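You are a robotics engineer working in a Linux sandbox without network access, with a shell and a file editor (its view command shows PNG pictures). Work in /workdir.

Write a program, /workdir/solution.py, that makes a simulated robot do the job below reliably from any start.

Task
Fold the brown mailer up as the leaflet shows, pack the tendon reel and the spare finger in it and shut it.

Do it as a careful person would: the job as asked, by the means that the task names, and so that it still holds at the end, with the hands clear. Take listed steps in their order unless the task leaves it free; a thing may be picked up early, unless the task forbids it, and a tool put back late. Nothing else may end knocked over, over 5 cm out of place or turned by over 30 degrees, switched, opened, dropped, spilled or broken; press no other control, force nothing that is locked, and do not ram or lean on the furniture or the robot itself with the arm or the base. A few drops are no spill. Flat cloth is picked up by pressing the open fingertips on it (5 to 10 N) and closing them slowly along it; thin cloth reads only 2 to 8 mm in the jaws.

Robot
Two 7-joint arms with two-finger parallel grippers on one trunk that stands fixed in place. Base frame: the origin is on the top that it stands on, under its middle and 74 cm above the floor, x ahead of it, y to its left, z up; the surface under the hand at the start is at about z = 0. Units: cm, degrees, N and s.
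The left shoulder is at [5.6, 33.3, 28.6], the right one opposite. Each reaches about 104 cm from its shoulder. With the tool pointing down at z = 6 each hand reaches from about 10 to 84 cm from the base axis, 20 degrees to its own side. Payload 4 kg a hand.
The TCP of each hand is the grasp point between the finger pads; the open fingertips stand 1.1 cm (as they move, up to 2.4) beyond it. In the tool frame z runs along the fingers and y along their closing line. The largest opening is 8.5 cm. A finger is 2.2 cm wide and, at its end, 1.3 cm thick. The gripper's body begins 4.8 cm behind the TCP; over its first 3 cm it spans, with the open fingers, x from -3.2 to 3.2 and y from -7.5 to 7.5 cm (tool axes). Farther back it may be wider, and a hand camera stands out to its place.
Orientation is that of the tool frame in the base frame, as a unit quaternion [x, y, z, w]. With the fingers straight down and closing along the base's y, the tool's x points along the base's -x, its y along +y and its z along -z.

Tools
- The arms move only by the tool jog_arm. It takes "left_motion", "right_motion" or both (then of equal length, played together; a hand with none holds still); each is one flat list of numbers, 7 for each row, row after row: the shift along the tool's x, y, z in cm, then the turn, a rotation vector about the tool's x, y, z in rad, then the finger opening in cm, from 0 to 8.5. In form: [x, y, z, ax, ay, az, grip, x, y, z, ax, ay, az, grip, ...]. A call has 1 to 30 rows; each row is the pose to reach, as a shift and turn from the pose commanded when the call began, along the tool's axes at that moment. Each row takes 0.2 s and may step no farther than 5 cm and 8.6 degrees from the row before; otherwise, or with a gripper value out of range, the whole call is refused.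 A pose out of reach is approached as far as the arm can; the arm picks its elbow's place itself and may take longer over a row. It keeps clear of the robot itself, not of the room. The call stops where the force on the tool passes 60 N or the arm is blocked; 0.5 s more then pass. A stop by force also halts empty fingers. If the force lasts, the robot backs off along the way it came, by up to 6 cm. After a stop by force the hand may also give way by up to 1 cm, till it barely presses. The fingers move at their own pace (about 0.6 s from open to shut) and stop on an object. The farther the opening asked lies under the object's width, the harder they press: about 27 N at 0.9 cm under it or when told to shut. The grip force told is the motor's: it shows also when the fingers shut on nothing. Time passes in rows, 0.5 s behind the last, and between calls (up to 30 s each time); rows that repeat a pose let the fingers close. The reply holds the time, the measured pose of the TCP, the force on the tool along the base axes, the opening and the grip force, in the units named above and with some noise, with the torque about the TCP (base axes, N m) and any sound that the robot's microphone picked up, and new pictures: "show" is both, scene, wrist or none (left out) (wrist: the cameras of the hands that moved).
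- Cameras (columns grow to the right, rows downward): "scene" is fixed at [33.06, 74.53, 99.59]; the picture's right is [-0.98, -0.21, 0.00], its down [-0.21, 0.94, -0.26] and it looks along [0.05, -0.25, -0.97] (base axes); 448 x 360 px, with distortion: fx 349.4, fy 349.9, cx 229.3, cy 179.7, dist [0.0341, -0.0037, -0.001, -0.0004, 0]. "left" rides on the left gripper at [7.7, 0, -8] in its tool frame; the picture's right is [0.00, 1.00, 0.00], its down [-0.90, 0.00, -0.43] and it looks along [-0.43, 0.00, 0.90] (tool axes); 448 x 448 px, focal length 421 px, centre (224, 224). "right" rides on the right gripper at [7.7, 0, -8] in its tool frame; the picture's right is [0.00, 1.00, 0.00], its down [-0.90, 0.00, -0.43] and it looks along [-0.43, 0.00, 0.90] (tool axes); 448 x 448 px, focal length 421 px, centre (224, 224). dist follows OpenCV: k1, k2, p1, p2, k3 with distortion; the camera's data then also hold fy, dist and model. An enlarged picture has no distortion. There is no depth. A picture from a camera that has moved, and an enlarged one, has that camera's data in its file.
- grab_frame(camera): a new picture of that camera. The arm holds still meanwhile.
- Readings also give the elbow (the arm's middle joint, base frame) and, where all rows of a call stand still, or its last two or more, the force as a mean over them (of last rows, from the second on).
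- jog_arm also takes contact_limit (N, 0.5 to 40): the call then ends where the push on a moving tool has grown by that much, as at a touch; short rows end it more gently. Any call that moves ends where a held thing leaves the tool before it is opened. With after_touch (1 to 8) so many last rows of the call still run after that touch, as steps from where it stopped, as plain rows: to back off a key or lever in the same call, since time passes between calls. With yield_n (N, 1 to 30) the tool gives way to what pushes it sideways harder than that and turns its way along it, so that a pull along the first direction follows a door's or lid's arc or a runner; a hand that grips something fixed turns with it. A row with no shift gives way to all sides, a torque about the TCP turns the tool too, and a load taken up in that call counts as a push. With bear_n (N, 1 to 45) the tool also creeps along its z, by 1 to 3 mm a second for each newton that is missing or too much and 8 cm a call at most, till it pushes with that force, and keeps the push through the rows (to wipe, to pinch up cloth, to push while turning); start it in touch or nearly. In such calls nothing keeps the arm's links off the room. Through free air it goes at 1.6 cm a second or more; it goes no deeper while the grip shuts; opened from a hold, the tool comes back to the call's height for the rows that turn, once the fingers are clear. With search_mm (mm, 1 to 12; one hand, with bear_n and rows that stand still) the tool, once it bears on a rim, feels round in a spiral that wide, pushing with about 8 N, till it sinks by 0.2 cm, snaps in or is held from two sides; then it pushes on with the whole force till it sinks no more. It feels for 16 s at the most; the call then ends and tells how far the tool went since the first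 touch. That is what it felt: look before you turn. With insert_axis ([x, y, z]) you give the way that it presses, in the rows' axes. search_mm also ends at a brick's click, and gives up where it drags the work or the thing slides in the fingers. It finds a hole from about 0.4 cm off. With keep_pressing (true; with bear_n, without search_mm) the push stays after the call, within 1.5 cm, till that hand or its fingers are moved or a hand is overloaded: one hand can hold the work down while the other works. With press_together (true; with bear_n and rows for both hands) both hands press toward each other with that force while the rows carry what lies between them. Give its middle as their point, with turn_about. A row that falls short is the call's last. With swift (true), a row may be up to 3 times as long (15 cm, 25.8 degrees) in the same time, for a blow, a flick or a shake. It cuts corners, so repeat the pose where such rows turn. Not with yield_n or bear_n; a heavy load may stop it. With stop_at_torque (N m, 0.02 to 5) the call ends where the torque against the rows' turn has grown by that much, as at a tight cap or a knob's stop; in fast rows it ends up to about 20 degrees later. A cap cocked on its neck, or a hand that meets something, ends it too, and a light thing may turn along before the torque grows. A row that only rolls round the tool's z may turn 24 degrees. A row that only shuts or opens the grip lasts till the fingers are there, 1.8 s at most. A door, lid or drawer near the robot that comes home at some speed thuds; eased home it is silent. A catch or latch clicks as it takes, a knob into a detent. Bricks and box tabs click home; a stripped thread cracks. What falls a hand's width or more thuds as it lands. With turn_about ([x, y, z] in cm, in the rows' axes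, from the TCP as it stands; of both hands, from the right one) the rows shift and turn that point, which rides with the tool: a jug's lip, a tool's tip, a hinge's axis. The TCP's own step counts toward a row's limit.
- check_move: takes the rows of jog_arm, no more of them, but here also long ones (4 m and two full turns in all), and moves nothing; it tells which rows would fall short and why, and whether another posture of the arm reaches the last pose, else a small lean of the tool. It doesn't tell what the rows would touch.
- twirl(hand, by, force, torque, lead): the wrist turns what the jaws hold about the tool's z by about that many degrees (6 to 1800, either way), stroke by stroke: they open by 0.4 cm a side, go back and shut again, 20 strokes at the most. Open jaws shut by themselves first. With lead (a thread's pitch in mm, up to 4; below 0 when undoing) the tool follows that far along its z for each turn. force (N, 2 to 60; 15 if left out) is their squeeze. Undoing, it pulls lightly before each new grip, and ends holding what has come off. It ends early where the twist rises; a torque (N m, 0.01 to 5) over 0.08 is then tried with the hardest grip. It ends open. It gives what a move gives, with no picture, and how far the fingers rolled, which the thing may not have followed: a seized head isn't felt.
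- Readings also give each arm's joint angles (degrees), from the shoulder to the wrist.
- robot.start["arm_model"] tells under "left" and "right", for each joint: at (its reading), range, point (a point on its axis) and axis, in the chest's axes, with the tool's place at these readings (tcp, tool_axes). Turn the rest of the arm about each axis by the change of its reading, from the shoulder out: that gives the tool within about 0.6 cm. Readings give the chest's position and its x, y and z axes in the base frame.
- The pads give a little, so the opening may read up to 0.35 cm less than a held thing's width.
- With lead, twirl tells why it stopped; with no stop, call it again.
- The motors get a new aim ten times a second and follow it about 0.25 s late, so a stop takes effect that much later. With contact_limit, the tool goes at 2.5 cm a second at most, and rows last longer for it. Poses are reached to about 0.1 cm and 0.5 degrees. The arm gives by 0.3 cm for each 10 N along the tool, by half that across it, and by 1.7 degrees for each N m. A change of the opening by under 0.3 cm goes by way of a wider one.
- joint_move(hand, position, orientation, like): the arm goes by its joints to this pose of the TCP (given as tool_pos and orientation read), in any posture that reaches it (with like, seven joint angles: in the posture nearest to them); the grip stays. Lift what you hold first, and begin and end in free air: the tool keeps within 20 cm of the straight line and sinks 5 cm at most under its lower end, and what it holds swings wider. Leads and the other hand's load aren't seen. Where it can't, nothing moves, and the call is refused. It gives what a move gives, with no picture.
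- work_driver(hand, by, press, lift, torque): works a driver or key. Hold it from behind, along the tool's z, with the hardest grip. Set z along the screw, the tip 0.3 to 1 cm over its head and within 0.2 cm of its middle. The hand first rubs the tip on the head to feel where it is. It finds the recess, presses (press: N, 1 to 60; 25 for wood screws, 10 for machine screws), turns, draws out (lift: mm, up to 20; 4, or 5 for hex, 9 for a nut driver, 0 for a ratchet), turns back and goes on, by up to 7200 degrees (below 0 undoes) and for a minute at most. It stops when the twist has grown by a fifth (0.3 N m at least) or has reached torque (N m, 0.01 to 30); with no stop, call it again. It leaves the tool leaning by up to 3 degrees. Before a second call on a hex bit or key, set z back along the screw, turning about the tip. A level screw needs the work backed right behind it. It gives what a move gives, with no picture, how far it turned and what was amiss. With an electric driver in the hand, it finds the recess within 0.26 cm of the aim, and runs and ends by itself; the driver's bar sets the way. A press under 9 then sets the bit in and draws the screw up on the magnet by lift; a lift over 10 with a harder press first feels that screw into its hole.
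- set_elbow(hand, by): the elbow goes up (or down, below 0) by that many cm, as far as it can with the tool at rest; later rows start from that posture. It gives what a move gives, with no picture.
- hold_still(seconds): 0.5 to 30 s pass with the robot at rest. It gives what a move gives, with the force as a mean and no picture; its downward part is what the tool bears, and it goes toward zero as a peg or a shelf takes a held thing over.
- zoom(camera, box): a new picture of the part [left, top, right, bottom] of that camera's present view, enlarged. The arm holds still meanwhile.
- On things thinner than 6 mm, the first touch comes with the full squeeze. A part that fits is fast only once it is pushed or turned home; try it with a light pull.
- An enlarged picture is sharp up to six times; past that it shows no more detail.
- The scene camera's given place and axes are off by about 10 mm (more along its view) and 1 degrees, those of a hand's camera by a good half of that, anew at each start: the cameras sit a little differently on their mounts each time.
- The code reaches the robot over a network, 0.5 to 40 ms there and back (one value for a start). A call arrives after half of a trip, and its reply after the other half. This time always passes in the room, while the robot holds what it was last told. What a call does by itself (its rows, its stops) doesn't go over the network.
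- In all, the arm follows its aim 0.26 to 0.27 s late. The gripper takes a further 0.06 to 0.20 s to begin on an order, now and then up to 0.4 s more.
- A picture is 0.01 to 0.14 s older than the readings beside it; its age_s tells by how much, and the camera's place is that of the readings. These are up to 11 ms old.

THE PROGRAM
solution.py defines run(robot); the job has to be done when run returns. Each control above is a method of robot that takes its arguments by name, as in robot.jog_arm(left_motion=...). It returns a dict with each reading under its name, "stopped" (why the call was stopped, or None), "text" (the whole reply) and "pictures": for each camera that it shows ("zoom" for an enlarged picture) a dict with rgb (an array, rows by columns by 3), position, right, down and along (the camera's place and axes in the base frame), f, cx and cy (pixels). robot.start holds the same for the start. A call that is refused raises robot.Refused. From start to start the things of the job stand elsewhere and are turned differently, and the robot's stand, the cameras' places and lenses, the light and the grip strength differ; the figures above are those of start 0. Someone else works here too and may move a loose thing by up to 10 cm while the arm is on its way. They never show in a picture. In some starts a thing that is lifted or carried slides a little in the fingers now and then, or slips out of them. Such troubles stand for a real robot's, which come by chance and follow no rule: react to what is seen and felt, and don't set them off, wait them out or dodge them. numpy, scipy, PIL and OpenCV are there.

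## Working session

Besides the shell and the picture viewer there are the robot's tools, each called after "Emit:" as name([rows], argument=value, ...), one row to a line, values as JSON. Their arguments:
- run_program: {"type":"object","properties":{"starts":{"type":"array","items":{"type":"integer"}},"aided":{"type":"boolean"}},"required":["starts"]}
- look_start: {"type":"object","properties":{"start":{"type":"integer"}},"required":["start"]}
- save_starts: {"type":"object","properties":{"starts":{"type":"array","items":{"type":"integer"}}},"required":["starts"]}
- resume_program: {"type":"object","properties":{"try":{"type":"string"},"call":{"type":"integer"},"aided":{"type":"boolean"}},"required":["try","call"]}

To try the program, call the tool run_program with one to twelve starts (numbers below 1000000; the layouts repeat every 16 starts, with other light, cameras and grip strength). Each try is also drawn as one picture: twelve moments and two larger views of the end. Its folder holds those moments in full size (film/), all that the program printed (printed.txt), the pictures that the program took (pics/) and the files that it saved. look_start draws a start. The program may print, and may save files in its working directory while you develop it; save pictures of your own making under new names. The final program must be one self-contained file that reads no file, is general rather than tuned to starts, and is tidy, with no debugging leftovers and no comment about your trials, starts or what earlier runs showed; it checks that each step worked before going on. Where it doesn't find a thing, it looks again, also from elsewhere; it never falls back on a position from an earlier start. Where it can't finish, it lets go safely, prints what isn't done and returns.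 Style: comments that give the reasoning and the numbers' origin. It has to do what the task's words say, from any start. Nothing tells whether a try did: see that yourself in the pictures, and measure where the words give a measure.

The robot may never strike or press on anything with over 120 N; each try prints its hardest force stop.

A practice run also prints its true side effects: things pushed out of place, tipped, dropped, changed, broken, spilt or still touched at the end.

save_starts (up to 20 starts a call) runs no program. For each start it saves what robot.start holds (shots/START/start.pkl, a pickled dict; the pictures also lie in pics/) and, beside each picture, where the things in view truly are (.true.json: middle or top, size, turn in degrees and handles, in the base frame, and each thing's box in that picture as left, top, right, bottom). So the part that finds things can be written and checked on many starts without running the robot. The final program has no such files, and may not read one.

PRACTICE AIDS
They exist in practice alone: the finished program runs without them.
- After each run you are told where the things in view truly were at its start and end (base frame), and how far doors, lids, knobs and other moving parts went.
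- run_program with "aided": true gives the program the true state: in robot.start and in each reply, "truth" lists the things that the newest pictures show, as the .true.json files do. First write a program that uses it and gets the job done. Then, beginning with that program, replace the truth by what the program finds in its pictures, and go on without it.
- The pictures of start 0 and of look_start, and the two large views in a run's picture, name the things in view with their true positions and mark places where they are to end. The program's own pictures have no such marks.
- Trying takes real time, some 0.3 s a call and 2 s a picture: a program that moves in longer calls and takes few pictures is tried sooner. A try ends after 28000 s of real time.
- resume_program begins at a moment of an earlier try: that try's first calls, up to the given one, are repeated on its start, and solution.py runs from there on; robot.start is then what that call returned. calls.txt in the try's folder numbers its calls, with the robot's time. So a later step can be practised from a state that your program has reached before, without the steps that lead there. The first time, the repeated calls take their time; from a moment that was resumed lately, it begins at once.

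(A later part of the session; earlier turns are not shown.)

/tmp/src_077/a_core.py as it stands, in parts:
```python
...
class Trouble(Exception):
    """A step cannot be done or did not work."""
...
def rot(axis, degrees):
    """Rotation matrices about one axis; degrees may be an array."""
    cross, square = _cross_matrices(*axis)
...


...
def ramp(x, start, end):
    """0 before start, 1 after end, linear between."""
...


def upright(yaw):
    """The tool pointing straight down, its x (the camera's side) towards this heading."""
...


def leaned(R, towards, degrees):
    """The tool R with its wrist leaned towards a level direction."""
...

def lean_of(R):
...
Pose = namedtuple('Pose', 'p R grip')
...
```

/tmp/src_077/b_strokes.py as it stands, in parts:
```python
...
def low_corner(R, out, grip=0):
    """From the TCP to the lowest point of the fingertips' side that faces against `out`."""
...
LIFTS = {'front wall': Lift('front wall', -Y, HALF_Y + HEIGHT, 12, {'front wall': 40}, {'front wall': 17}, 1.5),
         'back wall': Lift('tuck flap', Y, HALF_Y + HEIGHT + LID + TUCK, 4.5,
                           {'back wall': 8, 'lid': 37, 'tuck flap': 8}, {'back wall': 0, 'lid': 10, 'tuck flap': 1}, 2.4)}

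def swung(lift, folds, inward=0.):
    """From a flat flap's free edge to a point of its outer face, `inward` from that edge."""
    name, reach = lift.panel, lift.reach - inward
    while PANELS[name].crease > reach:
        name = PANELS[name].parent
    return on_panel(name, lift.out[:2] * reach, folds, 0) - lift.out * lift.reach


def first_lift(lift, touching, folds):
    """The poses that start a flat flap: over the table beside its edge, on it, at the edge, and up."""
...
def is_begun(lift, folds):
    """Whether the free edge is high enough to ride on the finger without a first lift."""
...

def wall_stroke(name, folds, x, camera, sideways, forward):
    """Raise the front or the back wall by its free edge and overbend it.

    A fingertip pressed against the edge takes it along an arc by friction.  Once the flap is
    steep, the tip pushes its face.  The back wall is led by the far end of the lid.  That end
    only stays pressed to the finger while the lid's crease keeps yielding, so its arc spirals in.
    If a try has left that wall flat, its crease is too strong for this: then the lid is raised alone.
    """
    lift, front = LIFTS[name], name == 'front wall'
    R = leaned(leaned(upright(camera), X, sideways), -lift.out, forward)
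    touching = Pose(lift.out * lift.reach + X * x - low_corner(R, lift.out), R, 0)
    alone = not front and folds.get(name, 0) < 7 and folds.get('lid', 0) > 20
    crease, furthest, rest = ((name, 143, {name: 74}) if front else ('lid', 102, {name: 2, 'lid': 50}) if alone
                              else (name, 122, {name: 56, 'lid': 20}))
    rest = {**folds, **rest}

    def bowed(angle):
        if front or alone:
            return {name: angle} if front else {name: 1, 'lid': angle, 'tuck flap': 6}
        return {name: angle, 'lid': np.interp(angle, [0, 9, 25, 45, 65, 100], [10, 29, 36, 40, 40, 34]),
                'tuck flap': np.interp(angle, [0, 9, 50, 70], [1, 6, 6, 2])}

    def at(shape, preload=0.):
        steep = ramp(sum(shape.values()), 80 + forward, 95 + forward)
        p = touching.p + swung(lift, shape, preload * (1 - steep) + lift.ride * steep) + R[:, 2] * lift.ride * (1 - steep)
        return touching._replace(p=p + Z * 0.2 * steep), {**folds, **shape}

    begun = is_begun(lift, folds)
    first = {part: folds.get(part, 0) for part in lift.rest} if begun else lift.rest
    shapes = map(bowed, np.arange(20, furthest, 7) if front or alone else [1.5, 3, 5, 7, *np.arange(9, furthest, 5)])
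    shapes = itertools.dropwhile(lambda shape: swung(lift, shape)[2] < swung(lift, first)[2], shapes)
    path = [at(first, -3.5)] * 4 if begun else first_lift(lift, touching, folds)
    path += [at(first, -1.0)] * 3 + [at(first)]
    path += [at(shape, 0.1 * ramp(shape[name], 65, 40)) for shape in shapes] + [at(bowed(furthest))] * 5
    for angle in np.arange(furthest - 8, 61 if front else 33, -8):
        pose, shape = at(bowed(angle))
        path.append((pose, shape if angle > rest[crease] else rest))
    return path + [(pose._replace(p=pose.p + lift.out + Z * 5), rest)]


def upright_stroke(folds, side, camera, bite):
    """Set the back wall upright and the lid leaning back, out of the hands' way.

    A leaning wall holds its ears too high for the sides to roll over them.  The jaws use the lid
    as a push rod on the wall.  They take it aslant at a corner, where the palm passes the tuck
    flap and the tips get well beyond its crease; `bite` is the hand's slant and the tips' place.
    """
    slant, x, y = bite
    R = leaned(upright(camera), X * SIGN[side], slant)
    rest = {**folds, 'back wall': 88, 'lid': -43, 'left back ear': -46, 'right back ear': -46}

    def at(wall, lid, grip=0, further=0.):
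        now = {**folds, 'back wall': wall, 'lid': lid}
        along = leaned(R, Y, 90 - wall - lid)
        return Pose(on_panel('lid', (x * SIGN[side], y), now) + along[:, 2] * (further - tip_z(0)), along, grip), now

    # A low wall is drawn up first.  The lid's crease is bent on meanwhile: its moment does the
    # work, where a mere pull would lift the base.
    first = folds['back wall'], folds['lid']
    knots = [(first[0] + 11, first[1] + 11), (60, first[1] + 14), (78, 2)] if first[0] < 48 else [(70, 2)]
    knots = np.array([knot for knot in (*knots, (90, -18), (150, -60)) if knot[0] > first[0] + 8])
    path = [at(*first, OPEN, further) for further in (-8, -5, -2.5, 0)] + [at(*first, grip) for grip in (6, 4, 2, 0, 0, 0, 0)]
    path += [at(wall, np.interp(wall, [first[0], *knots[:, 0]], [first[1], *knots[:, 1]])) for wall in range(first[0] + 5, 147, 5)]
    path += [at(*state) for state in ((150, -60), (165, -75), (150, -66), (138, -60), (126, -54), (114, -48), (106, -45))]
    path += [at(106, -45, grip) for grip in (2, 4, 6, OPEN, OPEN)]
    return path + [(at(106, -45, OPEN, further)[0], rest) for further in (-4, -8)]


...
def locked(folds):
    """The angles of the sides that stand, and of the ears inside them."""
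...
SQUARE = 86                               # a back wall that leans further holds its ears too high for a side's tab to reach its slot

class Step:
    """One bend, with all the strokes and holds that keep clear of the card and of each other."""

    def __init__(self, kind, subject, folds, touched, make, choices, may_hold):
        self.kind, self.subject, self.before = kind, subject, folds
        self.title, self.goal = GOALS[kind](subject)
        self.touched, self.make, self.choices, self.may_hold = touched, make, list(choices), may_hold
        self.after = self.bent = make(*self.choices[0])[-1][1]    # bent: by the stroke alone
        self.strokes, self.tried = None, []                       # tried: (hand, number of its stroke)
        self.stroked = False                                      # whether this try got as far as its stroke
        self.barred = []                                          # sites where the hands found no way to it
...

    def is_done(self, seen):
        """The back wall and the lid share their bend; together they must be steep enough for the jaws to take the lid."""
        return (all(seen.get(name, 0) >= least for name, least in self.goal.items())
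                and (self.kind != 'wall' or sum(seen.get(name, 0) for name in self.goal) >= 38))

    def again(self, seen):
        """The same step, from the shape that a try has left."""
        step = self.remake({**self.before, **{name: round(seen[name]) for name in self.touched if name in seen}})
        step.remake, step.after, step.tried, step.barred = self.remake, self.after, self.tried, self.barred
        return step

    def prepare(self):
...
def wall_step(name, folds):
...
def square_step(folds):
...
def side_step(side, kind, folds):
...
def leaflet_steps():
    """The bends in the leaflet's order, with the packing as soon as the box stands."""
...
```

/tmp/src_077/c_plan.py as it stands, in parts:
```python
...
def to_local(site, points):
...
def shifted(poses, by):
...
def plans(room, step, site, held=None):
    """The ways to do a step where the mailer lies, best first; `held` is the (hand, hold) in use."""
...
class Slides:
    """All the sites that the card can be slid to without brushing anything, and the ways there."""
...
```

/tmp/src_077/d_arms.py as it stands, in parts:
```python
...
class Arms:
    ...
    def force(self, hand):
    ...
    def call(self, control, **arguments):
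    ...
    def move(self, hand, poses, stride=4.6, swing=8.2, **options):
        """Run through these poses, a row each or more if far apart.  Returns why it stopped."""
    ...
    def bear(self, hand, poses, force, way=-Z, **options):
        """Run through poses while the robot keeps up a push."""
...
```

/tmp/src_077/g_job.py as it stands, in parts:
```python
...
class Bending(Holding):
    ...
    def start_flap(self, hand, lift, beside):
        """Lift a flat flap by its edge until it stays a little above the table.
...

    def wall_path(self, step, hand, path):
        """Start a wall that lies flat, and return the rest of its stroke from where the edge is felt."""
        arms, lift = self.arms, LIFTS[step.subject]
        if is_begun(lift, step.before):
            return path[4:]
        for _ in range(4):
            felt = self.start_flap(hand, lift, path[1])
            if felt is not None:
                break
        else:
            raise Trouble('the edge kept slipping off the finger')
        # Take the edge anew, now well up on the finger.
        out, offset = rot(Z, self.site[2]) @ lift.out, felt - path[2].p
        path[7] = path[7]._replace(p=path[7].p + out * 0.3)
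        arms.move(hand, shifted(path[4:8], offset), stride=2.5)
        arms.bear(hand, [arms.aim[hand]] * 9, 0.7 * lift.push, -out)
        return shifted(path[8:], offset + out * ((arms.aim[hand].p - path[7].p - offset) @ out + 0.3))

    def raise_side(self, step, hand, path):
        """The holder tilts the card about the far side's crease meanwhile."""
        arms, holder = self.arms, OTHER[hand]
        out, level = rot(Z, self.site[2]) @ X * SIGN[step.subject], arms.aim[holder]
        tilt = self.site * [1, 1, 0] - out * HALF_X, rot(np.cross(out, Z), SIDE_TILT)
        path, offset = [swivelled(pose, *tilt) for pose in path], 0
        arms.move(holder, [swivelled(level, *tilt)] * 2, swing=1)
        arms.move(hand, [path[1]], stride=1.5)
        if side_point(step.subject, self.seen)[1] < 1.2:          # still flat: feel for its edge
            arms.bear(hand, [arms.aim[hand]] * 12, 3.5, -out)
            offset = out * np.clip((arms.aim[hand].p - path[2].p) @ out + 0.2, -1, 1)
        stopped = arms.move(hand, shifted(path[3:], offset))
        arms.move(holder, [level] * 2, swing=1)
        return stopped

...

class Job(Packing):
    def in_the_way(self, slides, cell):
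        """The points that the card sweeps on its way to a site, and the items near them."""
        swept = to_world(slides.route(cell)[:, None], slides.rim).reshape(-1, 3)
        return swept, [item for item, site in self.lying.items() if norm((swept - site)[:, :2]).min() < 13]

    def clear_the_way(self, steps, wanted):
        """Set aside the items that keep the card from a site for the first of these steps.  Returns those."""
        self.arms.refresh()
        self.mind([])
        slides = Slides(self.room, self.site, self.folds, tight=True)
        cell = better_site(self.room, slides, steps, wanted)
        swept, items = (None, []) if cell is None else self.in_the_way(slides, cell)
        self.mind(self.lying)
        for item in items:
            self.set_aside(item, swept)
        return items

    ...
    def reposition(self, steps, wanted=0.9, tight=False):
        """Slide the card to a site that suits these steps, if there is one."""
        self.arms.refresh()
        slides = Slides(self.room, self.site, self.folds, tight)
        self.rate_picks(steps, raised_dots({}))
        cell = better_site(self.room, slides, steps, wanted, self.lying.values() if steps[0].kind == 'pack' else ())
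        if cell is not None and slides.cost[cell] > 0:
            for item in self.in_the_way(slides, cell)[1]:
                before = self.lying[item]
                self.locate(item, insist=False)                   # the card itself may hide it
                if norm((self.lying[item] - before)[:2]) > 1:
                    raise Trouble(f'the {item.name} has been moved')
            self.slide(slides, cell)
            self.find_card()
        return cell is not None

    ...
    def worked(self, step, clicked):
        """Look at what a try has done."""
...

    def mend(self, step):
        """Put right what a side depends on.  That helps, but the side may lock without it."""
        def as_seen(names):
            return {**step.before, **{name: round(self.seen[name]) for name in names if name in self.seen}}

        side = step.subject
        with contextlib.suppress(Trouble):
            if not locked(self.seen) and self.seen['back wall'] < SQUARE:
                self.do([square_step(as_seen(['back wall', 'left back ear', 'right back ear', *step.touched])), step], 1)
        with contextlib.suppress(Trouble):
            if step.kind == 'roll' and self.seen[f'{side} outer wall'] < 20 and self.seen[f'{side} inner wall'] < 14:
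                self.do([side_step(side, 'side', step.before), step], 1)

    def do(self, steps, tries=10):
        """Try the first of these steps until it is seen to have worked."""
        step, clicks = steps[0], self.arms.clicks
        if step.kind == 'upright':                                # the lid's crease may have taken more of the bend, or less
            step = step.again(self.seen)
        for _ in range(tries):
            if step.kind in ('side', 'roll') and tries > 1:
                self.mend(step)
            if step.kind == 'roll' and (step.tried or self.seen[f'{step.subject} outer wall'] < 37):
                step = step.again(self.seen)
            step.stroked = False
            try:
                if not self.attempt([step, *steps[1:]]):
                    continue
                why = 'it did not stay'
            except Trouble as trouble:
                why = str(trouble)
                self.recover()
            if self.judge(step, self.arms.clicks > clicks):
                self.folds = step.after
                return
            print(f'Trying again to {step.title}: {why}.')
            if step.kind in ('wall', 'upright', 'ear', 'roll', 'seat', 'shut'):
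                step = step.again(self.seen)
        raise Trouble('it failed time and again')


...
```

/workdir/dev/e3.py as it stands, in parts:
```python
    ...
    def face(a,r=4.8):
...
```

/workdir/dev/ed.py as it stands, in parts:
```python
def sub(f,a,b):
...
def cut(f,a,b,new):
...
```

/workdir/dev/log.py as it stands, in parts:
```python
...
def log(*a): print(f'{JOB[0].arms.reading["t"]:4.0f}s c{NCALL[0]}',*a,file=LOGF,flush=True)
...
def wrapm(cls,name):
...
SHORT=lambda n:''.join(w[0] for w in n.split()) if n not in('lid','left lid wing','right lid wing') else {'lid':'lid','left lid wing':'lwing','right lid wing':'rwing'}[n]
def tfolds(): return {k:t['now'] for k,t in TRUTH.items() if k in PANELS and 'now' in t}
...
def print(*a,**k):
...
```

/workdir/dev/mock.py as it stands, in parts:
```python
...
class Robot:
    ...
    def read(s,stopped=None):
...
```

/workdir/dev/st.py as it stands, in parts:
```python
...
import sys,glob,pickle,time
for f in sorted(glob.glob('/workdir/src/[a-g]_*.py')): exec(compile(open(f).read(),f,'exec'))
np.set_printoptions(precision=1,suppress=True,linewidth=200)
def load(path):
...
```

```bash
cd /workdir && for s in 46 47 50 55; do echo "--- $s"; tail -n +2 runs/077_start$s/log.txt | grep -v -E 'glance|hold |bend ' | sed -E 's/prior \[[^]]*\] //; s/ +/ /g' | cut -c1-170; done
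```

```text
--- 46
 88s c55 == 0 raise the front wall [146s] [ 19.1 -20.9 99. ]
 98s c57 item tendon reel [ 27.7 -43.7 0. ] 0.96 [ 0.1 0.3 -81. ]
 98s c57 slide 11.0 [ 19.1 -20.95 99.01] [ 25.1 -11.95 99.01]
 114s c66 stop: stopped in row 5 (left hand): the held thing left the tool; the commanded pose is now the measured one
 130s c75 find2 err [0.1 0. 0.3] 0.57/0.10 0.98/0.06 
 181s c98 stop: stopped in row 4 (left hand): the held thing left the tool; the commanded pose is now the measured one
 196s c107 find4 err [0. 0.1 0.6] 0.98/0.05 fw=72(72) 
 196s c107 == 1 raise the back wall [351s] [ 23.7 -16.4 99.6]
 215s c110 item tendon reel [ 27.7 -43.6 0. ] 0.96 [ 0.2 0.3 -81. ]
 215s c110 slide 22.0 [ 23.7 -16.42 99.57] [ 23.7 -10.42 199.57]
 244s c125 find6 err [ 0.1 0.1 -0.4] 0.99/0.05 
 298s c148 stop: stopped in row 5 (left hand): the held thing left the tool; the commanded pose is now the measured one
 311s c157 find8 err [-0.1 0. -0.3] 0.98/0.05 bw=59(59) lid=19(18) 
 311s c157 == 2 set the back wall upright [602s] [ 23.8 -10. 200.7]
 364s c172 stop: stopped in row 4 (left hand): the held thing left the tool; the commanded pose is now the measured one
 378s c181 find10 err [ 0. 0.1 -0.1] 0.98/0.05 bw=94(92) lid=-40(-38) lbe=-47(-46) rbe=-44(-46) 
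 378s c181 == 3 fold in the left back ear [759s] [ 23.8 -9.9 200.9]
 418s c195 find12 err [0. 0.2 0. ] 0.96/0.05 bw=83(82) lbe=87(88) 
 418s c195 == 4 fold in the left front ear [852s] [ 24. -10.1 201. ]
 441s c203 find13 err [-0.1 0.1 0. ] 0.99/0.05 bw=83(82) lfe=82(83) 
 441s c203 == 5 fold in the right back ear [928s] [ 24. -10. 201.]
 445s c205 slide 32.0 [ 24. -9.98 201.04] [ 24. 5.02 321.04]
 486s c219 find15 err [0. 0. 0.4] 0.95/0.05 bw=84(83) 
 519s c232 find17 err [ 0.2 -0.1 0.6] 0.99/0.05 bw=73(74) rbe=79(80) 
 519s c232 == 6 fold in the right front ear [1098s] [ 24.3 5. 321.6]
 535s c239 find18 err [ 0.2 -0.1 -0.6] 0.97/0.05 bw=79(78) rfe=86(86) 
 535s c239 == 7 raise the right side [1149s] [ 24.3 5.1 321.4]
 535s c239 == square
 556s c248 find19 err [-0.1 0. 0.9] 0.85/0.06 bw=90(90) lid=-41(-42) lbe=92(88) rbe=80(80) 
 586s c259 find20 err [ 0.3 0. -0.6] 0.92/0.06 bw=85(85) row=44(42) rwt=17(33) riw=11(2) 
 586s c259 == 8 roll in and lock the right side [1304s] [ 24. 5.5 321.4]
 586s c259 == square
 613s c269 find21 err [ 0.3 -0.2 -0.2] 0.95/0.06 bw=92(92) lid=-43(-42) lbe=88(88) rbe=80(88) rwt=18(32) riw=12(2) 
 660s c284 heard ['heard: click']
 669s c289 find23 err [-0.1 -0.1 -0.2] 0.97/0.05 bw=87(86) row=90(90) rwt=90(85) riw=90(94) 
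 669s c289 == 9 raise the left side [1484s] [ 23.6 5.5 321.8]
 676s c292 end [1497s, cpu 108] rfe=89 fw=90 row=90 rwt=85 riw=94 lfe=83 rbe=89 bw=86 low=1 liw=0 lwt=0 rwing=0 lid=-42 lbe=88 tf=0 lwing=-1
--- 47
 79s c51 == 0 raise the front wall [144s] [ 28.1 41.7 -108.7]
 126s c74 stop: stopped in row 5 (right hand): the held thing left the tool; the commanded pose is now the measured one
 140s c83 find2 err [ 0.2 0.1 -0.1] 0.98/0.05 fw=71(71) 
 140s c83 == 1 raise the back wall [262s] [ 28.2 41.8 -109.1]
 184s c103 flap slipped
 201s c112 flap slipped
 232s c126 stop: stopped in row 5 (right hand): the held thing left the tool; the commanded pose is now the measured one
 245s c134 find4 err [ 0. 0.1 -0.1] 0.98/0.05 bw=-2(-0) lid=29(25) 
 245s c134 NOT DONE
 245s c134 PRINT Trying again to raise the back wall: it did not stay.
 294s c150 stop: stopped in row 5 (right hand): the held thing left the tool; the commanded pose is now the measured one
 307s c159 find6 err [0.1 0.2 0.1] 0.99/0.05 bw=-1(0) lid=44(42) 
 307s c159 == 2 set the back wall upright [611s] [ 27.9 41.9 -107.9]
 336s c162 item spare finger [ 45.69 66.17 177.15] 1.00 [0. 0.1 0.1]
 339s c164 item tendon reel [53.62 50.93 0. ] 0.97 [ -0.1 0. -12. ]
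 339s c164 slide 16.0 [ 27.92 41.94 -107.93] [ 18.92 35.94 -57.93]
 395s c184 find8 err [ 0.1 -0.1 0.1] 0.98/0.05 bw=-1(-0) 
 452s c202 stop: stopped in row 5 (right hand): the held thing left the tool; the commanded pose is now the measured one
 471s c212 find10 err [0. 0. 0.] 0.94/0.05 bw=63(62) lid=-8(-7) lbe=-46(-1) rbe=-45(-1) 
 471s c212 NOT DONE
 471s c212 PRINT Trying again to set the back wall upright: it did not stay.
 471s c212 slide 9.0 [ 19.24 36.02 -58.04] [ 25.24 39.02 281.96]
 525s c227 find12 err [ 0. 0. -0.1] 0.92/0.06 bw=60(60) lbe=-47(-1) rbe=-39(-1) 
 568s c242 stop: stopped in row 5 (right hand): the held thing left the tool; the commanded pose is now the measured one
 583s c251 find14 err [0. 0.1 0.3] 0.97/0.05 bw=96(95) lid=-39(-38) lbe=-48(-46) rbe=-45(-46) 
 583s c251 == 3 fold in the left back ear [1165s] [ 25.4 38.7 -77.7]
 626s c268 find16 err [0.2 0.1 0.3] 0.95/0.06 bw=86(85) lbe=85(87) 
 626s c268 == 4 fold in the left front ear [1269s] [ 25.9 38.6 -77.7]
 651s c277 find17 err [0. 0. 0.] 0.95/0.05 bw=87(87) lfe=84(83) 
 651s c277 == 5 fold in the right back ear [1353s] [ 25.7 38.7 -78. ]
 670s c281 item spare finger [ 45.76 66.15 176.81] 1.00 [-0.1 0.2 -0.2]
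 672s c283 item tendon reel [53.77 50.93 0. ] 0.97 [ 0.1 -0.1 -12. ]
 672s c283 slide 39.0 [ 25.71 38.66 -77.95] [31.71 38.66 82.05]
 731s c306 find19 err [-0.1 0. -0.3] 0.98/0.04 bw=87(86) 
 776s c322 find21 err [-0.1 -0.2 -0.2] 0.94/0.06 bw=75(76) rbe=81(82) 
 776s c322 == 6 fold in the right front ear [1559s] [31.8 38.9 81.8]
 798s c329 find22 err [ 0. -0.2 0. ] 0.97/0.05 bw=84(85) rfe=84(86) 
 798s c329 == 7 raise the right side [1621s] [31.9 38.9 82. ]
 798s c329 == square
 825s c340 find23 err [-0.1 0. -0.3] 0.96/0.05 bw=92(92) lid=-37(-36) lbe=87(86) rbe=82(82) 
 859s c353 find24 err [ 0. -0.1 -0.3] 0.96/0.05 bw=88(87) row=42(41) rwt=18(26) riw=11(4) 
 859s c353 == 8 roll in and lock the right side [1801s] [31.8 39.1 81.7]
 883s c358 heard ['heard: click']
 891s c363 find25 err [-0.1 -0.1 -0.2] 0.92/0.05 bw=87(86) row=90(90) rwt=90(94) riw=90(85) 
 891s c363 == 9 raise the left side [1890s] [31.9 39. 81.8]
 900s c366 end [1903s, cpu 142] lbe=86 lwing=0 low=0 lwt=0 bw=86 liw=0 lid=-36 lfe=83 tf=0 fw=90 rbe=89 rwing=0 riw=85 rwt=94 row=90 rfe=89
--- 50
 70s c47 == 0 raise the front wall [139s] [ 27.5 43.4 -108.2]
 118s c70 stop: stopped in row 5 (right hand): the held thing left the tool; the commanded pose is now the measured one
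 132s c79 find2 err [ 0.1 -0.1 -0.4] 0.99/0.05 fw=71(71) 
 132s c79 == 1 raise the back wall [269s] [ 27.7 43.6 -108.4]
 181s c103 stop: stopped in row 5 (right hand): the held thing left the tool; the commanded pose is now the measured one
 197s c112 find4 err [ 0.1 0.1 -0.3] 0.95/0.06 bw=60(58) lid=16(18) 
 197s c112 == 2 set the back wall upright [415s] [ 27.8 43.5 -108.3]
 248s c127 stop: stopped in row 5 (right hand): the held thing left the tool; the commanded pose is now the measured one
 267s c137 find6 err [0.1 0.2 0.3] 0.98/0.05 bw=93(92) lid=-39(-38) lbe=-46(-46) rbe=-47(-46) 
 267s c137 == 3 fold in the left back ear [577s] [ 27.8 43.7 -107.7]
 300s c140 item spare finger [ 38.35 64.63 -43.24] 1.00 [0.1 0. 0.8]
 302s c142 item tendon reel [49.23 59.27 0. ] 0.94 [ 0. 0. -172.]
 302s c142 slide 12.0 [ 27.78 43.71 -107.73] [ 21.78 49.71 -67.73]
 331s c157 find8 err [0.1 0.1 0. ] 0.97/0.05 bw=88(87) 
 367s c171 find10 err [ 0.2 0. -0.2] 0.98/0.05 bw=82(82) lbe=88(89) 
 367s c171 == 4 fold in the left front ear [787s] [ 21.9 49.7 -68.2]
 390s c179 find11 err [ 0.2 -0.1 -0.2] 0.99/0.05 bw=83(82) lfe=84(84) 
 390s c179 == 5 fold in the right back ear [855s] [ 21.9 49.7 -68.2]
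 434s c196 find13 err [-0.1 0.1 0. ] 0.99/0.05 bw=71(70) rbe=83(82) 
 434s c196 == 6 fold in the right front ear [952s] [ 21.9 50. -68. ]
 459s c204 find14 err [ 0. -0.1 0. ] 0.98/0.06 bw=71(70) rfe=85(84) 
 459s c204 == 7 raise the right side [1021s] [ 21.7 49.9 -68. ]
 459s c204 == square
 498s c222 find16 err [ 0.1 -0.1 0. ] 0.94/0.06 bw=93(92) lid=-44(-42) lbe=87(89) rbe=80(82) 
 509s c226 item spare finger [ 38.41 64.5 -42.67] 0.95 [0.2 0. 0.3]
 515s c229 item tendon reel [49.03 59.22 0. ] 0.97 [ 0.2 0.1 -172. ]
 515s c229 slide 14.0 [ 21.59 49.68 -68.02] [ 30.59 40.68 271.98]
 530s c237 find18 err [ 0.1 0.1 -0.7] 0.44/0.06 0.98/0.07 bw=93(92) 
 530s c237 TROUBLE the card has been moved
 534s c241 find19 err [ 0. 0.1 -0.6] 0.99/0.05 bw=93(92) 
 534s c241 NOT DONE
 534s c241 PRINT Trying again to raise the right side: the card has been moved.
 543s c243 item spare finger [ 38.43 64.66 -43.24] 1.00 [ 0.1 0.1 -0.2]
 545s c245 item tendon reel [49.18 59.18 0. ] 0.97 [ 0. 0.1 -172. ]
 545s c245 slide 24.0 [ 13.33 43.65 -24.57] [ 31.33 40.65 275.43]
 571s c259 find21 err [ 0. 0.1 -0.4] 0.98/0.04 bw=90(89) 
 617s c280 find23 err [ 0. -0.2 0.7] 0.98/0.06 bw=87(86) row=41(40) rwt=20(26) riw=13(5) 
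 617s c280 == 8 roll in and lock the right side [1347s] [ 31.2 40.9 -84.3]
 644s c287 heard ['heard: click']
 651s c292 find24 err [0. 0. 0.5] 0.98/0.05 bw=86(85) row=90(90) rwt=90(82) riw=90(97) 
 651s c292 == 9 raise the left side [1436s] [ 31.4 40.9 -84.5]
 659s c295 end [1452s, cpu 106] liw=-0 lwt=0 lbe=88 low=1 lwing=1 lfe=84 bw=85 lid=-41 rwing=0 riw=97 tf=-0 rbe=89 row=90 rwt=82 rfe=90 fw=90
--- 55
 72s c49 == 0 raise the front wall [134s] [ 27.6 42.5 -152. ]
 97s c63 stop: stopped in row 4 (right hand): the arm was blocked; the commanded pose is now the measured one
 98s c64 stop: stopped in row 1 (right hand): the held thing left the tool; the commanded pose is now the measured one
 127s c78 stop: stopped in row 6 (right hand): the held thing left the tool; the commanded pose is now the measured one
 142s c87 find2 err [0. 0. 0.1] 0.99/0.06 fw=70(71) 
 142s c87 == 1 raise the back wall [280s] [ 28.1 43.1 -151.9]
 156s c89 item spare finger [44.03 64.46 22.34] 0.85 [-0.1 0.4 0.3]
 159s c91 item tendon reel [55.8 53.85 0. ] 0.95 [-0.1 0.1 5. ]
 159s c91 slide 11.0 [ 28.08 43.14 -151.92] [ 25.08 43.14 -101.92]
 181s c103 find4 err [0.1 0.1 0.1] 0.98/0.05 
 232s c127 stop: stopped in row 4 (right hand): the held thing left the tool; the commanded pose is now the measured one
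 248s c136 find6 err [ 0. -0.1 0.2] 0.97/0.05 bw=58(57) lid=18(19) 
 248s c136 == 2 set the back wall upright [495s] [ 25. 43.3 -101.8]
 302s c151 stop: stopped in row 5 (right hand): the held thing left the tool; the commanded pose is now the measured one
 320s c160 find8 err [ 0. 0. -0.1] 0.99/0.05 bw=93(93) lid=-38(-38) lbe=-46(-46) rbe=-46(-46) 
 320s c160 == 3 fold in the left back ear [655s] [ 24.8 43.5 -101.1]
 350s c163 item spare finger [44.2 64.33 21.79] 1.00 [ 0. 0.3 -0.2]
 354s c165 item tendon reel [56.1 53.75 0. ] 0.96 [0.2 0.1 5. ]
 354s c165 slide 34.0 [ 24.84 43.48 -101.08] [ 27.84 40.48 118.92]
 383s c177 find10 err [0. 0.2 0.1] 0.99/0.05 bw=92(91) 
 421s c197 find12 err [-0.1 0.1 0.1] 0.98/0.05 bw=84(84) lbe=89(89) 
 421s c197 == 4 fold in the left front ear [860s] [ 27.3 39.8 -240.9]
 439s c204 find13 err [0. 0.1 0.1] 0.99/0.05 bw=85(85) lfe=82(84) 
 439s c204 == 5 fold in the right back ear [918s] [ 27.3 39.9 -240.9]
 476s c220 find15 err [0.2 0. 0.4] 0.98/0.06 bw=84(84) rbe=90(89) 
 476s c220 == 6 fold in the right front ear [1006s] [ 27.3 40. -240.6]
 501s c228 find16 err [0.1 0.1 0.2] 0.95/0.05 bw=86(85) rfe=84(84) 
 501s c228 == 7 raise the right side [1090s] [ 27.3 39.9 -240.8]
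 501s c228 == square
 533s c244 find18 err [-0.1 0.1 0.2] 0.97/0.06 bw=91(91) lid=-40(-40) lbe=85(86) rbe=92(89) 
 577s c264 find20 err [0.2 0. 0.4] 0.96/0.05 bw=89(89) row=40(38) rwt=20(34) riw=13(3) 
 577s c264 == 8 roll in and lock the right side [1267s] [ 27. 39.8 -240.6]
 604s c270 heard ['heard: click']
 613s c275 find21 err [0.1 0. 0.4] 0.98/0.05 bw=89(89) row=90(90) rwt=90(94) riw=90(85) 
 613s c275 == 9 raise the left side [1363s] [ 27.1 39.8 -240.6]
 621s c278 end [1374s, cpu 98] low=1 lwt=0 liw=0 lfe=83 lbe=86 fw=90 tf=-0 bw=89 lwing=-1 rwing=0 lid=-40 rbe=89 row=90 rfe=89 rwt=94 riw=85
```

```bash
cd /workdir && python - <<'EOF'
import glob,re
for f in sorted(glob.glob('runs/07[0-7]_start*/log.txt')):
    t=open(f).read(); m=re.search(r'== 1 raise the back wall.*?(== 2 |\Z)',t,re.S)
    if not m: continue
    out=[]; cur=''
    for l in m.group(0).split('\n'):
        if 'hold' in l and 'flap' in l: cur='H'+l.split('hold ')[1].split()[0][0]+re.search(r'\[\s*(\S+)',l).group(1)
        if ' bend ' in l: a=re.findall(r'\[([^]]*)\]',l); cur+=' ax'+','.join(a[0].split()[:2])+' cam'+a[1].split()[1]+' x'+a[2].split()[0]+' '
        if 'slipped' in l and 'flap' in l: cur+='S'
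        if 'find' in l and cur and 'bw=' in l: out.append(cur+' -> '+' '.join(re.findall(r'(?:bw|lid)=\S+',l))); cur=''
    print(f[5:16],' | '.join(out[:3]))
EOF
cut -c1-140 /tmp/mock/12/log.txt | grep -E '==|TROUBLE|slide' | head -20; cut -c1-140 /tmp/mock/11/log.txt | grep -E '==|TROUBLE|slide' | tail -12
```

```text
071_start16 Hr17.6 ax-0.5,-0.2 cam-1. x4.4  -> bw=65(63) lid=13(14)
071_start17 Hr17.6 ax-0.2,-0. cam-1. x-3.1  -> bw=66(65) lid=13(14)
071_start19 Hr17.6 ax-0.2,-0. cam-1. x-3.1  -> bw=66(64) lid=11(12)
071_start20 Hr-17.6 ax-0.2,-0. cam-1. x4.5  -> bw=63(62) lid=16(17)
  22s c8 == 0 raise the front wall [4s] [ 17.5  20.1 -76. ]
  59s c24 == 1 raise the back wall [8s] [ 17.5  20.1 -76. ]
 119s c54   slide 32.0 [ 17.5  20.1 -76. ] [32.5 26.1 34. ]
 184s c80 == 2 set the back wall upright [55s] [32.5 26.1 34. ]
 233s c97 == 3 fold in the left back ear [57s] [32.5 26.1 34. ]
 233s c97   slide 31.0 [32.5 26.1 34. ] [ 23.5  47.1 304. ]
 300s c125 == 4 fold in the left front ear [79s] [ 23.5  47.1 -56. ]
 316s c130 == 5 fold in the right back ear [80s] [ 23.5  47.1 -56. ]
 319s c132   slide 8.0 [ 23.5  47.1 -56. ] [ 17.5  44.1 294. ]
 362s c152 == 6 fold in the right front ear [94s] [ 17.5  44.1 -66. ]
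 376s c157 == 7 raise the right side [95s] [ 17.5  44.1 -66. ]
 400s c166 == 8 roll in and lock the right side [95s] [ 17.5  44.1 -66. ]
 402s c168   slide 37.0 [ 17.5  44.1 -66. ] [32.5 23.1 24. ]
 410s c174   TROUBLE no hand can slide the card any further
 418s c179 PRINT Trying again to roll in and lock the right side: no hand can slide the card any further.
 418s c179   slide 34.0 [ 20.83  43.77 -64.33] [32.83 22.77 25.67]
 418s c179   TROUBLE no hand can slide the card any further
 421s c181 PRINT Trying again to roll in and lock the right side: no hand can slide the card any further.
 421s c181   slide 34.0 [ 20.83  43.77 -64.33] [32.83 22.77 25.67]
 421s c181   TROUBLE no hand can slide the card any further
 363s c137 == 7 raise the right side [54s] [28.4 26.  56. ]
 387s c146 == 8 roll in and lock the right side [55s] [28.4 26.  56. ]
 410s c158 == 9 raise the left side [56s] [28.4 26.  56. ]
 443s c172 == 10 roll in and lock the left side [57s] [28.4 26.  56. ]
 465s c180 == 11 pack the tendon reel [58s] [28.4 26.  56. ]
 491s c195 == 12 pack the spare finger [61s] [28.4 26.  56. ]
 491s c197   TROUBLE the left hand cannot get at the spare finger
 500s c204   TROUBLE the left hand cannot get at the spare finger
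 509s c212   TROUBLE the left hand cannot get at the spare finger
 518s c221   TROUBLE the left hand cannot get at the spare finger
 527s c229   TROUBLE the left hand cannot get at the spare finger
 536s c237   TROUBLE the left hand cannot get at the spare fingerTraceback (most recent call last):
  File "<stdin>", line 8, in <module>
IndexError: list index out of range
```

```bash
cd /workdir && python - <<'EOF'
import glob,re
for f in sorted(glob.glob('runs/07[0-7]_start*/log.txt')):
    t=open(f).read(); m=re.search(r'== 1 raise the back wall.*?(== 2 |\Z)',t,re.S)
    if not m: continue
    out=[]; cur=''
    for l in m.group(0).split('\n'):
        if 'hold' in l and 'flap' in l: cur='H'+l.split('hold ')[1].split()[0][0]+re.search(r'\[\s*(\S+)',l).group(1)
        if ' bend ' in l and 'axis' in l: a=re.findall(r'\[([^]]*)\]',l); cur+=' ax'+','.join(a[0].split()[:2])+' cam'+a[1].split()[1]+' x'+a[2].split()[0]+' '
        if 'slipped' in l and 'flap' in l: cur+='S'
        if 'find' in l and cur and 'bw=' in l: out.append(cur+' -> '+' '.join(re.findall(r'(?:bw|lid)=\S+',l))); cur=''
    print(f[5:16],' | '.join(out[:2]))
EOF
cut -c1-140 /tmp/mock/11/log.txt | tail -5
```

```text
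071_start16 Hr17.6 ax-0.5,-0.2 cam-1. x4.4  -> bw=65(63) lid=13(14)
071_start17 Hr17.6 ax-0.2,-0. cam-1. x-3.1  -> bw=66(65) lid=13(14)
071_start19 Hr17.6 ax-0.2,-0. cam-1. x-3.1  -> bw=66(64) lid=11(12)
071_start20 Hr-17.6 ax-0.2,-0. cam-1. x4.5  -> bw=63(62) lid=16(17)
071_start21 Hr-17.7 ax-0.2,-0. cam-1. x-3.1  -> bw=0(-0) lid=18(18) | Hr-17.7 ax-0.2,-0. cam1. x-3.1 SSSS -> bw=-1(-0) lid=22(19)
071_start23 Hr17.6 ax-0.2,-0. cam-1. x-3.1  -> bw=64(64) lid=15(15)
071_start24 Hr17.6 ax-0.2,-0. cam-1. x-3.1  -> bw=66(64) lid=11(13)
071_start25 Hr17.6 ax-0.5,-0.2 cam-1. x-3.2  -> bw=58(18) lid=16(15)
071_start26 Hr17.6 ax-0.5,-0. cam-1. x4.4  -> bw=67(66) lid=12(13)
071_start27 Hr17.6 ax0.5,-0. cam-1. x3.2  -> bw=58(59) lid=22(20)
071_start30 
071_start31 Hr17.6 ax-0.2,-0.2 cam-1. x-3.1  -> bw=-0(12) lid=14(15) | Hr17.6 ax-0.2,-0. cam-1. x-3.1 SSSS -> bw=-1(14) lid=22(19)
072_start31 
074_start32 Hr17.6 ax-0.,-0. cam-1. x-3.8  -> bw=56(55) lid=25(26)
074_start33 Hr17.6 ax-0.2,-0. cam-1. x-3.1  -> bw=58(57) lid=21(23)
074_start34 Hr17.6 ax-0.2,-0. cam-1. x-3.1  -> bw=12(15) lid=32(27) | Hr17.6 ax-0.2,-0. cam1. x-2.5  -> bw=15(16) lid=32(29)
074_start35 
074_start36 Hr-17.7 ax-0.2,-0. cam-1. x4.5  -> bw=60(59) lid=20(21)
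074_start38 
074_start39 Hr17.6 ax-0.2,-0. cam-1. x-3.1  -> bw=58(58) lid=21(21)
074_start40 Hr17.6 ax-0.5,-0. cam-1. x-3.2  -> bw=51(51) lid=29(29)
074_start41 Hr17.6 ax-0.5,-0. cam-1. x-3.2  -> bw=59(58) lid=21(23)
074_start42 
074_start43 Hr17.6 ax0.2,-0. cam-1. x3.1  -> bw=55(57) lid=27(24)
075_start48 
076_start44 
076_start45 
076_start46 Hl17.6 ax-0.2,-0. cam-1. x-3.1  -> bw=50(55) lid=30(23)
076_start47 Hr17.6 ax-0.2,-0. cam-1. x-3.1  -> bw=59(57) lid=16(18)
076_start49 Hr17.6 ax-0.2,-0. cam-1. x-3.1  -> bw=56(55) lid=20(21)
076_start50 Hr17.6 ax-0.2,-0. cam-1. x-3.1  -> bw=59(57) lid=16(18)
076_start51 Hr17.6 ax-0.2,-0. cam-1. x-3.1  -> bw=59(58) lid=17(18)
076_start53 Hr-17.6 ax-0.2,-0. cam-1. x4.5  -> bw=-1(0) lid=30(26) | Hr-17.6 ax-0.,-0. cam-1. x-3.8  -> bw=-3(0) lid=31(27)
076_start54 Hr17.6 ax-0.5,-0. cam-1. x-3.2  -> bw=59(58) lid=16(18)
076_start55 Hr17.6 ax-0.2,-0. cam-1. x-3.1  -> bw=61(59) lid=17(19)
076_start57 Hr17.6 ax-0.5,-0. cam-1. x-3.2  -> bw=60(58) lid=16(19)
076_start59 Hr17.6 ax0.2,-0. cam-1. x3.1  -> bw=60(60) lid=19(18)
077_start46 Hl17.6 ax-0.2,-0. cam-1. x-3.1  -> bw=59(59) lid=19(18)
077_start47 Hr17.6 ax-0.2,-0.2 cam-1. x-3.1 SS -> bw=-2(-0) lid=29(25) | Hr17.7 ax-0.2,-0.2 cam1. x-2.5  -> bw=-1(0) lid=44(42)
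077_start50 Hr17.6 ax-0.2,-0. cam-1. x-3.1  -> bw=60(58) lid=16(18)
077_start53 Hr-17.6 ax-0.2,-0. cam-1. x4.5  -> bw=-0(3) lid=32(30) | Hl-17.7 ax-0.2,-0. cam-1. x-2.5  -> bw=4(5) lid=45(43)
077_start55 Hr17.6 ax-0.2,-0. cam-1. x-3.1  -> bw=58(57) lid=18(19)
077_start57 Hr17.6 ax-0.5,-0. cam-1. x-3.2 SSSS -> bw=0(-0) lid=15(14) | Hr17.6 ax-0.5,-0.2 cam-1. x-2.  -> bw=1(-0) lid=13(14)
 536s c237   TROUBLE the left hand cannot get at the spare finger
 543s c242   find31 prior [0. 0. 0.] err [0. 0. 0.] 1.00/0.10 bw=88 
 545s c243   item spare finger [ 46.9  53.6 -49. ] 1.00 [0. 0. 0.]
 545s c243   NOT DONE
 545s c243 PRINT Trying again to pack the spare finger: the left hand cannot get at the spare finger.
```

```bash
cd /workdir && cat > /tmp/e5.py <<'EOF'
exec(open('/workdir/dev/ed.py').read())
G='src/g_job.py'; B='src/b_strokes.py'
cut(B,"def wall_stroke(","def upright_stroke(",'''def wall_stroke(name, folds, x, camera, sideways, forward):
    """Raise the front or the back wall by its free edge and overbend it.

    A fingertip pressed against the edge takes it along an arc by friction.  Once the flap is
    steep, the tip pushes its face.  The back wall is led by the far end of the lid.  That end
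    only stays pressed to the finger while the lid's crease keeps yielding, so its arc spirals in.
    A level push would bend the lid alone: until the wall is well up, the finger leans back like a shovel.
    """
    lift, front = LIFTS[name], name == 'front wall'
    furthest, prebent = 143 if front else 122, max(folds.get('lid', 0) - 14, 0)
    rest = {**folds, **({name: 74} if front else {name: 56, 'lid': 20 + round(prebent / 2)})}

    def touching(forward):
        R = leaned(leaned(upright(camera), X, sideways), -lift.out, forward)
        return Pose(lift.out * lift.reach + X * x - low_corner(R, lift.out), R, 0)

    def bowed(angle):
        if front:
            return {name: angle}
        return {name: angle, 'lid': np.interp(angle, [0, 9, 25, 45, 65, 100], [10, 29, 36, 40, 40, 34]) + prebent * ramp(angle, 130, 30),
                'tuck flap': np.interp(angle, [0, 9, 50, 70], [1, 6, 6, 2])}

    def at(shape, preload=0., rising=True):
        slope = sum(shape.values())
        lean = np.interp(slope, [15, 38, 80, 125], [forward, -SHOVEL, -SHOVEL, 0]) * rising if not front else forward
        pose, steep = touching(lean), ramp(slope, 80 + lean, 95 + lean)
        p = pose.p + swung(lift, shape, preload * (1 - steep) + lift.ride * steep) + pose.R[:, 2] * lift.ride * (1 - steep)
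        return pose._replace(p=p + Z * 0.2 * steep), {**folds, **shape}

    begun = is_begun(lift, folds)
    first = {part: folds.get(part, 0) for part in lift.rest} if begun else lift.rest
    shapes = map(bowed, np.arange(20, furthest, 7) if front else [1.5, 3, 5, 7, *np.arange(9, furthest, 5)])
    shapes = itertools.dropwhile(lambda shape: swung(lift, shape)[2] < swung(lift, first)[2], shapes)
    path = [at(first, -3.5)] * 4 if begun else first_lift(lift, touching(forward), folds)
    path += [at(first, -1.0)] * 3 + [at(first)]
    path += [at(shape, 0.1 * ramp(shape[name], 65, 40)) for shape in shapes] + [at(bowed(furthest))] * 5
    for angle in np.arange(furthest - 8, 61 if front else 33, -8):
        pose, shape = at(bowed(angle), rising=False)
        path.append((pose, shape if angle > rest[name] else rest))
    return path + [(pose._replace(p=pose.p + lift.out + Z * 5), rest)]


''')
sub(B,"\n\ndef swung(lift","SHOVEL = 28                               # with the pads' friction angle of 31 degrees, the push may be anywhere from level to steep\n\n\ndef swung(lift")
cut(B,"    def is_done(self, seen):","    def again(",'''    def is_done(self, seen):
        return (all(seen.get(name, 0) >= least for name, least in self.goal.items())
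                and (self.kind != 'wall' or self.subject == 'front wall' or can_take_lid(seen)))

''')
sub(B,"\n\nclass Step:",'''

def can_take_lid(folds):
    """The back wall and the lid share their bend; together they must be steep enough for the jaws."""
    return folds.get('back wall', 0) + folds.get('lid', 0) >= (38 if folds.get('back wall', 0) > 10 else 46)


class Step:''')
cut(G,"    def wall_path(","    def raise_side(",'''    def wall_path(self, step, hand, path):
        """Start a wall that lies flat, and return the rest of its stroke from where the edge is felt."""
        arms, lift, front = self.arms, LIFTS[step.subject], step.subject == 'front wall'
        out, offset = rot(Z, self.site[2]) @ lift.out, 0
        if not is_begun(lift, step.before):
            # The lid may be up even though it slipped off, and then the finger would pass under it.
            felts = (self.start_flap(hand, lift, path[1]) for _ in range(4 if front else 1))
            felt = next((felt for felt in felts if felt is not None), None)
            if felt is None:
                raise Trouble('the edge slipped off the finger')
            offset = felt - path[2].p
        elif front or swung(lift, {**step.before, 'base': 0})[2] > 5.5:
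            return path[4:]
        # Take the edge anew, now well up on the finger.
        path[7] = path[7]._replace(p=path[7].p + out * 0.3)
        arms.move(hand, shifted(path[4:8], offset), stride=2.5)
        arms.bear(hand, [arms.aim[hand]] * 9, 0.7 * lift.push, -out)
        return shifted(path[8:], offset + out * ((arms.aim[hand].p - path[7].p - offset) @ out + 0.3))

''')
# slides go by the shape that is seen
s=open('/workdir/'+G).read()
s=s.replace("Slides(self.room, self.site, self.folds, tight=True)","self.slides(tight=True)").replace("Slides(self.room, self.site, self.folds, tight)","self.slides(tight)")
open('/workdir/'+G,'w').write(s)
sub(G,"class Job(Packing):\n","""class Job(Packing):
    def slides(self, tight):
        \"\"\"Until the front wall stands, the card is as good as flat.\"\"\"
        return Slides(self.room, self.site, self.folds and {**self.seen, 'base': 0, 'front wall': 88}, tight)

""")
cut(G,"    def mend(self, step):","            step.stroked = False\n            try:",'''    def mend(self, step):
        """One try at putting right what a step depends on; it may work without."""
        def as_seen(*names):
            return {**step.before, **{name: round(self.seen[name]) for name in names if name in self.seen}}

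        def try_once(helper):
            with contextlib.suppress(Trouble):
                self.do([helper, step], 1)

        if step.kind == 'upright' and not can_take_lid(self.seen):
            try_once(wall_step('back wall', as_seen(*step.touched)))
        if step.kind in ('side', 'roll') and not locked(self.seen) and self.seen['back wall'] < SQUARE:
            try_once(square_step(as_seen('back wall', 'left back ear', 'right back ear', *step.touched)))
        if step.kind == 'roll' and self.seen[f'{step.subject} outer wall'] < 20 and self.seen[f'{step.subject} inner wall'] < 14:
            try_once(side_step(step.subject, 'side', step.before))

    def do(self, steps, tries=10):
        """Try the first of these steps until it is seen to have worked."""
        step, clicks = steps[0], self.arms.clicks
        for count in range(tries):
            if tries > 1:
                self.mend(step)
            # These strokes depend on the shape that a try, or the step before, has left.
            if (step.kind == 'upright' or (count and step.kind in ('wall', 'ear', 'roll', 'seat', 'shut'))
                    or (step.kind == 'roll' and self.seen[f'{step.subject} outer wall'] < 37)):
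                step = step.again(self.seen)
''')
sub(G,"""            if step.kind in ('wall', 'upright', 'ear', 'roll', 'seat', 'shut'):
                step = step.again(self.seen)
""","")
EOF
python /tmp/e5.py; cat > dev/x7.py <<'EOF'
# fine log of the back wall's stroke
@wrapm(Bending,'wall_path')
def _(old,self,step,hand,path):
    path=old(self,step,hand,path)
    if step.subject!='back wall': return path
    def show():
        TRUTH_=tfolds(); F=to_local((0,0,self.site[2]),self.arms.force(hand)); p=self.arms.pose(hand); t=to_local(self.site,p.p+p.R[:,2]*2.4)
        log('    tip',t.round(1),'F',F.round(1),' '.join(f'{SHORT(k)}={v:.0f}' for k,v in TRUTH_.items() if abs(v)>1.5 and k!='front wall'))
    self.arms.call('grab_frame',camera='scene'); show()
    for k in range(0,12,2):
        self.arms.move(hand,path[k:k+2]+[path[k+1]]); self.arms.call('grab_frame',camera='scene'); show()
    return path[12:]
EOF
cat > /tmp/w.py <<'EOF'
exec(open('/workdir/dev/st.py').read())
st=leaflet_steps()[1].prepare(); print(len(st.strokes),len(st.holds),st.bent)
for p,f in st.make(*st.choices[0])[:32]: print(p.p+p.R[:,2]*2.4,f'{lean_of(p.R):.0f}',[round(v) for k,v in f.items()])
import re
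for r in sorted(glob.glob('/workdir/runs/07[67]_start*/state2.pkl')):
    j,steps=load(r); p=next(plans(j.room,st,j.site),None); print(r[14:25],p and round(p.margin,1),end='; ')
for lid in (14,28,40): s=st.again({'back wall':1,'lid':lid,'tuck flap':2}).prepare(); print(lid,len(s.strokes),s.bent)
EOF
OMP_NUM_THREADS=1 python /tmp/w.py
```

```text
32 26 {'front wall': 74, 'back wall': 56, 'lid': 20}
[-3.8 29.1  3.5] 0 [74]
[-3.8 29.1  0. ] 0 [74]
[-3.8 27.8  0. ] 0 [74]
[-3.8 22.7 12.4] 0 [74]
[-3.8 28.5  0.6] 0 [74, 0, 10, 1]
[-3.8 28.5  0.6] 0 [74, 0, 10, 1]
[-3.8 28.5  0.6] 0 [74, 0, 10, 1]
[-3.8 27.5  0.4] 0 [74, 0, 10, 1]
[-3.8 27.1  1.8] 2 [74, 2, 13, 2]
[-3.8 26.4  3.1] 9 [74, 3, 16, 3]
[-3.8 25.2  4.9] 17 [74, 5, 21, 4]
[-3.8 23.9  6.6] 26 [74, 7, 25, 5]
[-3.8 22.8  8.3] 28 [74, 9, 29, 6]
[-3.8 21.3 10.2] 28 [74, 14, 31, 6]
[-3.8 19.7 12.1] 28 [74, 19, 33, 6]
[-3.8 18.  13.6] 28 [74, 24, 36, 6]
[-3.8 16.5 14.8] 28 [74, 29, 37, 6]
[-3.8 15.  15.7] 28 [74, 34, 38, 6]
[-3.8 13.4 16.5] 26 [74, 39, 39, 6]
[-3.8 11.7 17.2] 22 [74, 44, 40, 6]
[-3.8 10.1 17.6] 19 [74, 49, 40, 6]
[-3.8  8.6 18. ] 16 [74, 54, 40, 5]
[-3.8  7.1 18.2] 14 [74, 59, 40, 4]
[-3.8  5.6 18.2] 11 [74, 64, 40, 3]
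[-3.8  4.2 18.2] 9 [74, 69, 39, 2]
[-3.8  2.9 18.1] 7 [74, 74, 38, 2]
[-3.8  1.5 17.9] 4 [74, 79, 38, 2]
[-3.8  0.1 17.6] 1 [74, 84, 37, 2]
[-3.8 -1.2 17.1] 0 [74, 89, 36, 2]
[-3.8 -2.5 16.5] 0 [74, 94, 35, 2]
[-3.8 -3.7 15.9] 0 [74, 99, 34, 2]
[-3.8 -5.  15. ] 0 [74, 104, 34, 2]
076_start46 2.1; 076_start47 2.2; 076_start49 2.2; 076_start50 2.2; 076_start51 2.2; 076_start54 None; 076_start55 1.5; 076_start57 None; 076_start59 1.5; 077_start46 1.8; 077_start47 2.2; 077_start50 2.2; 077_start53 0.9; 077_start55 1.5; 077_start57 None; 14 32 {'front wall': 74, 'back wall': 56, 'lid': 20, 'tuck flap': 2}
28 32 {'front wall': 74, 'back wall': 56, 'lid': 27, 'tuck flap': 2}Traceback (most recent call last):
  File "/tmp/w.py", line 7, in <module>
    for lid in (14,28,40): s=st.again({'back wall':1,'lid':lid,'tuck flap':2}).prepare(); print(lid,len(s.strokes),s.bent)
                             ~~~~~~~~~~~~~~~~~~~~~~~~~~~~~~~~~~~~~~~~~~~~~~~~~~~~~~~~~^^
  File "/workdir/src/b_strokes.py", line 548, in prepare
    raise Trouble('no stroke keeps clear of the card as it stands')
Trouble: no stroke keeps clear of the card as it stands
```

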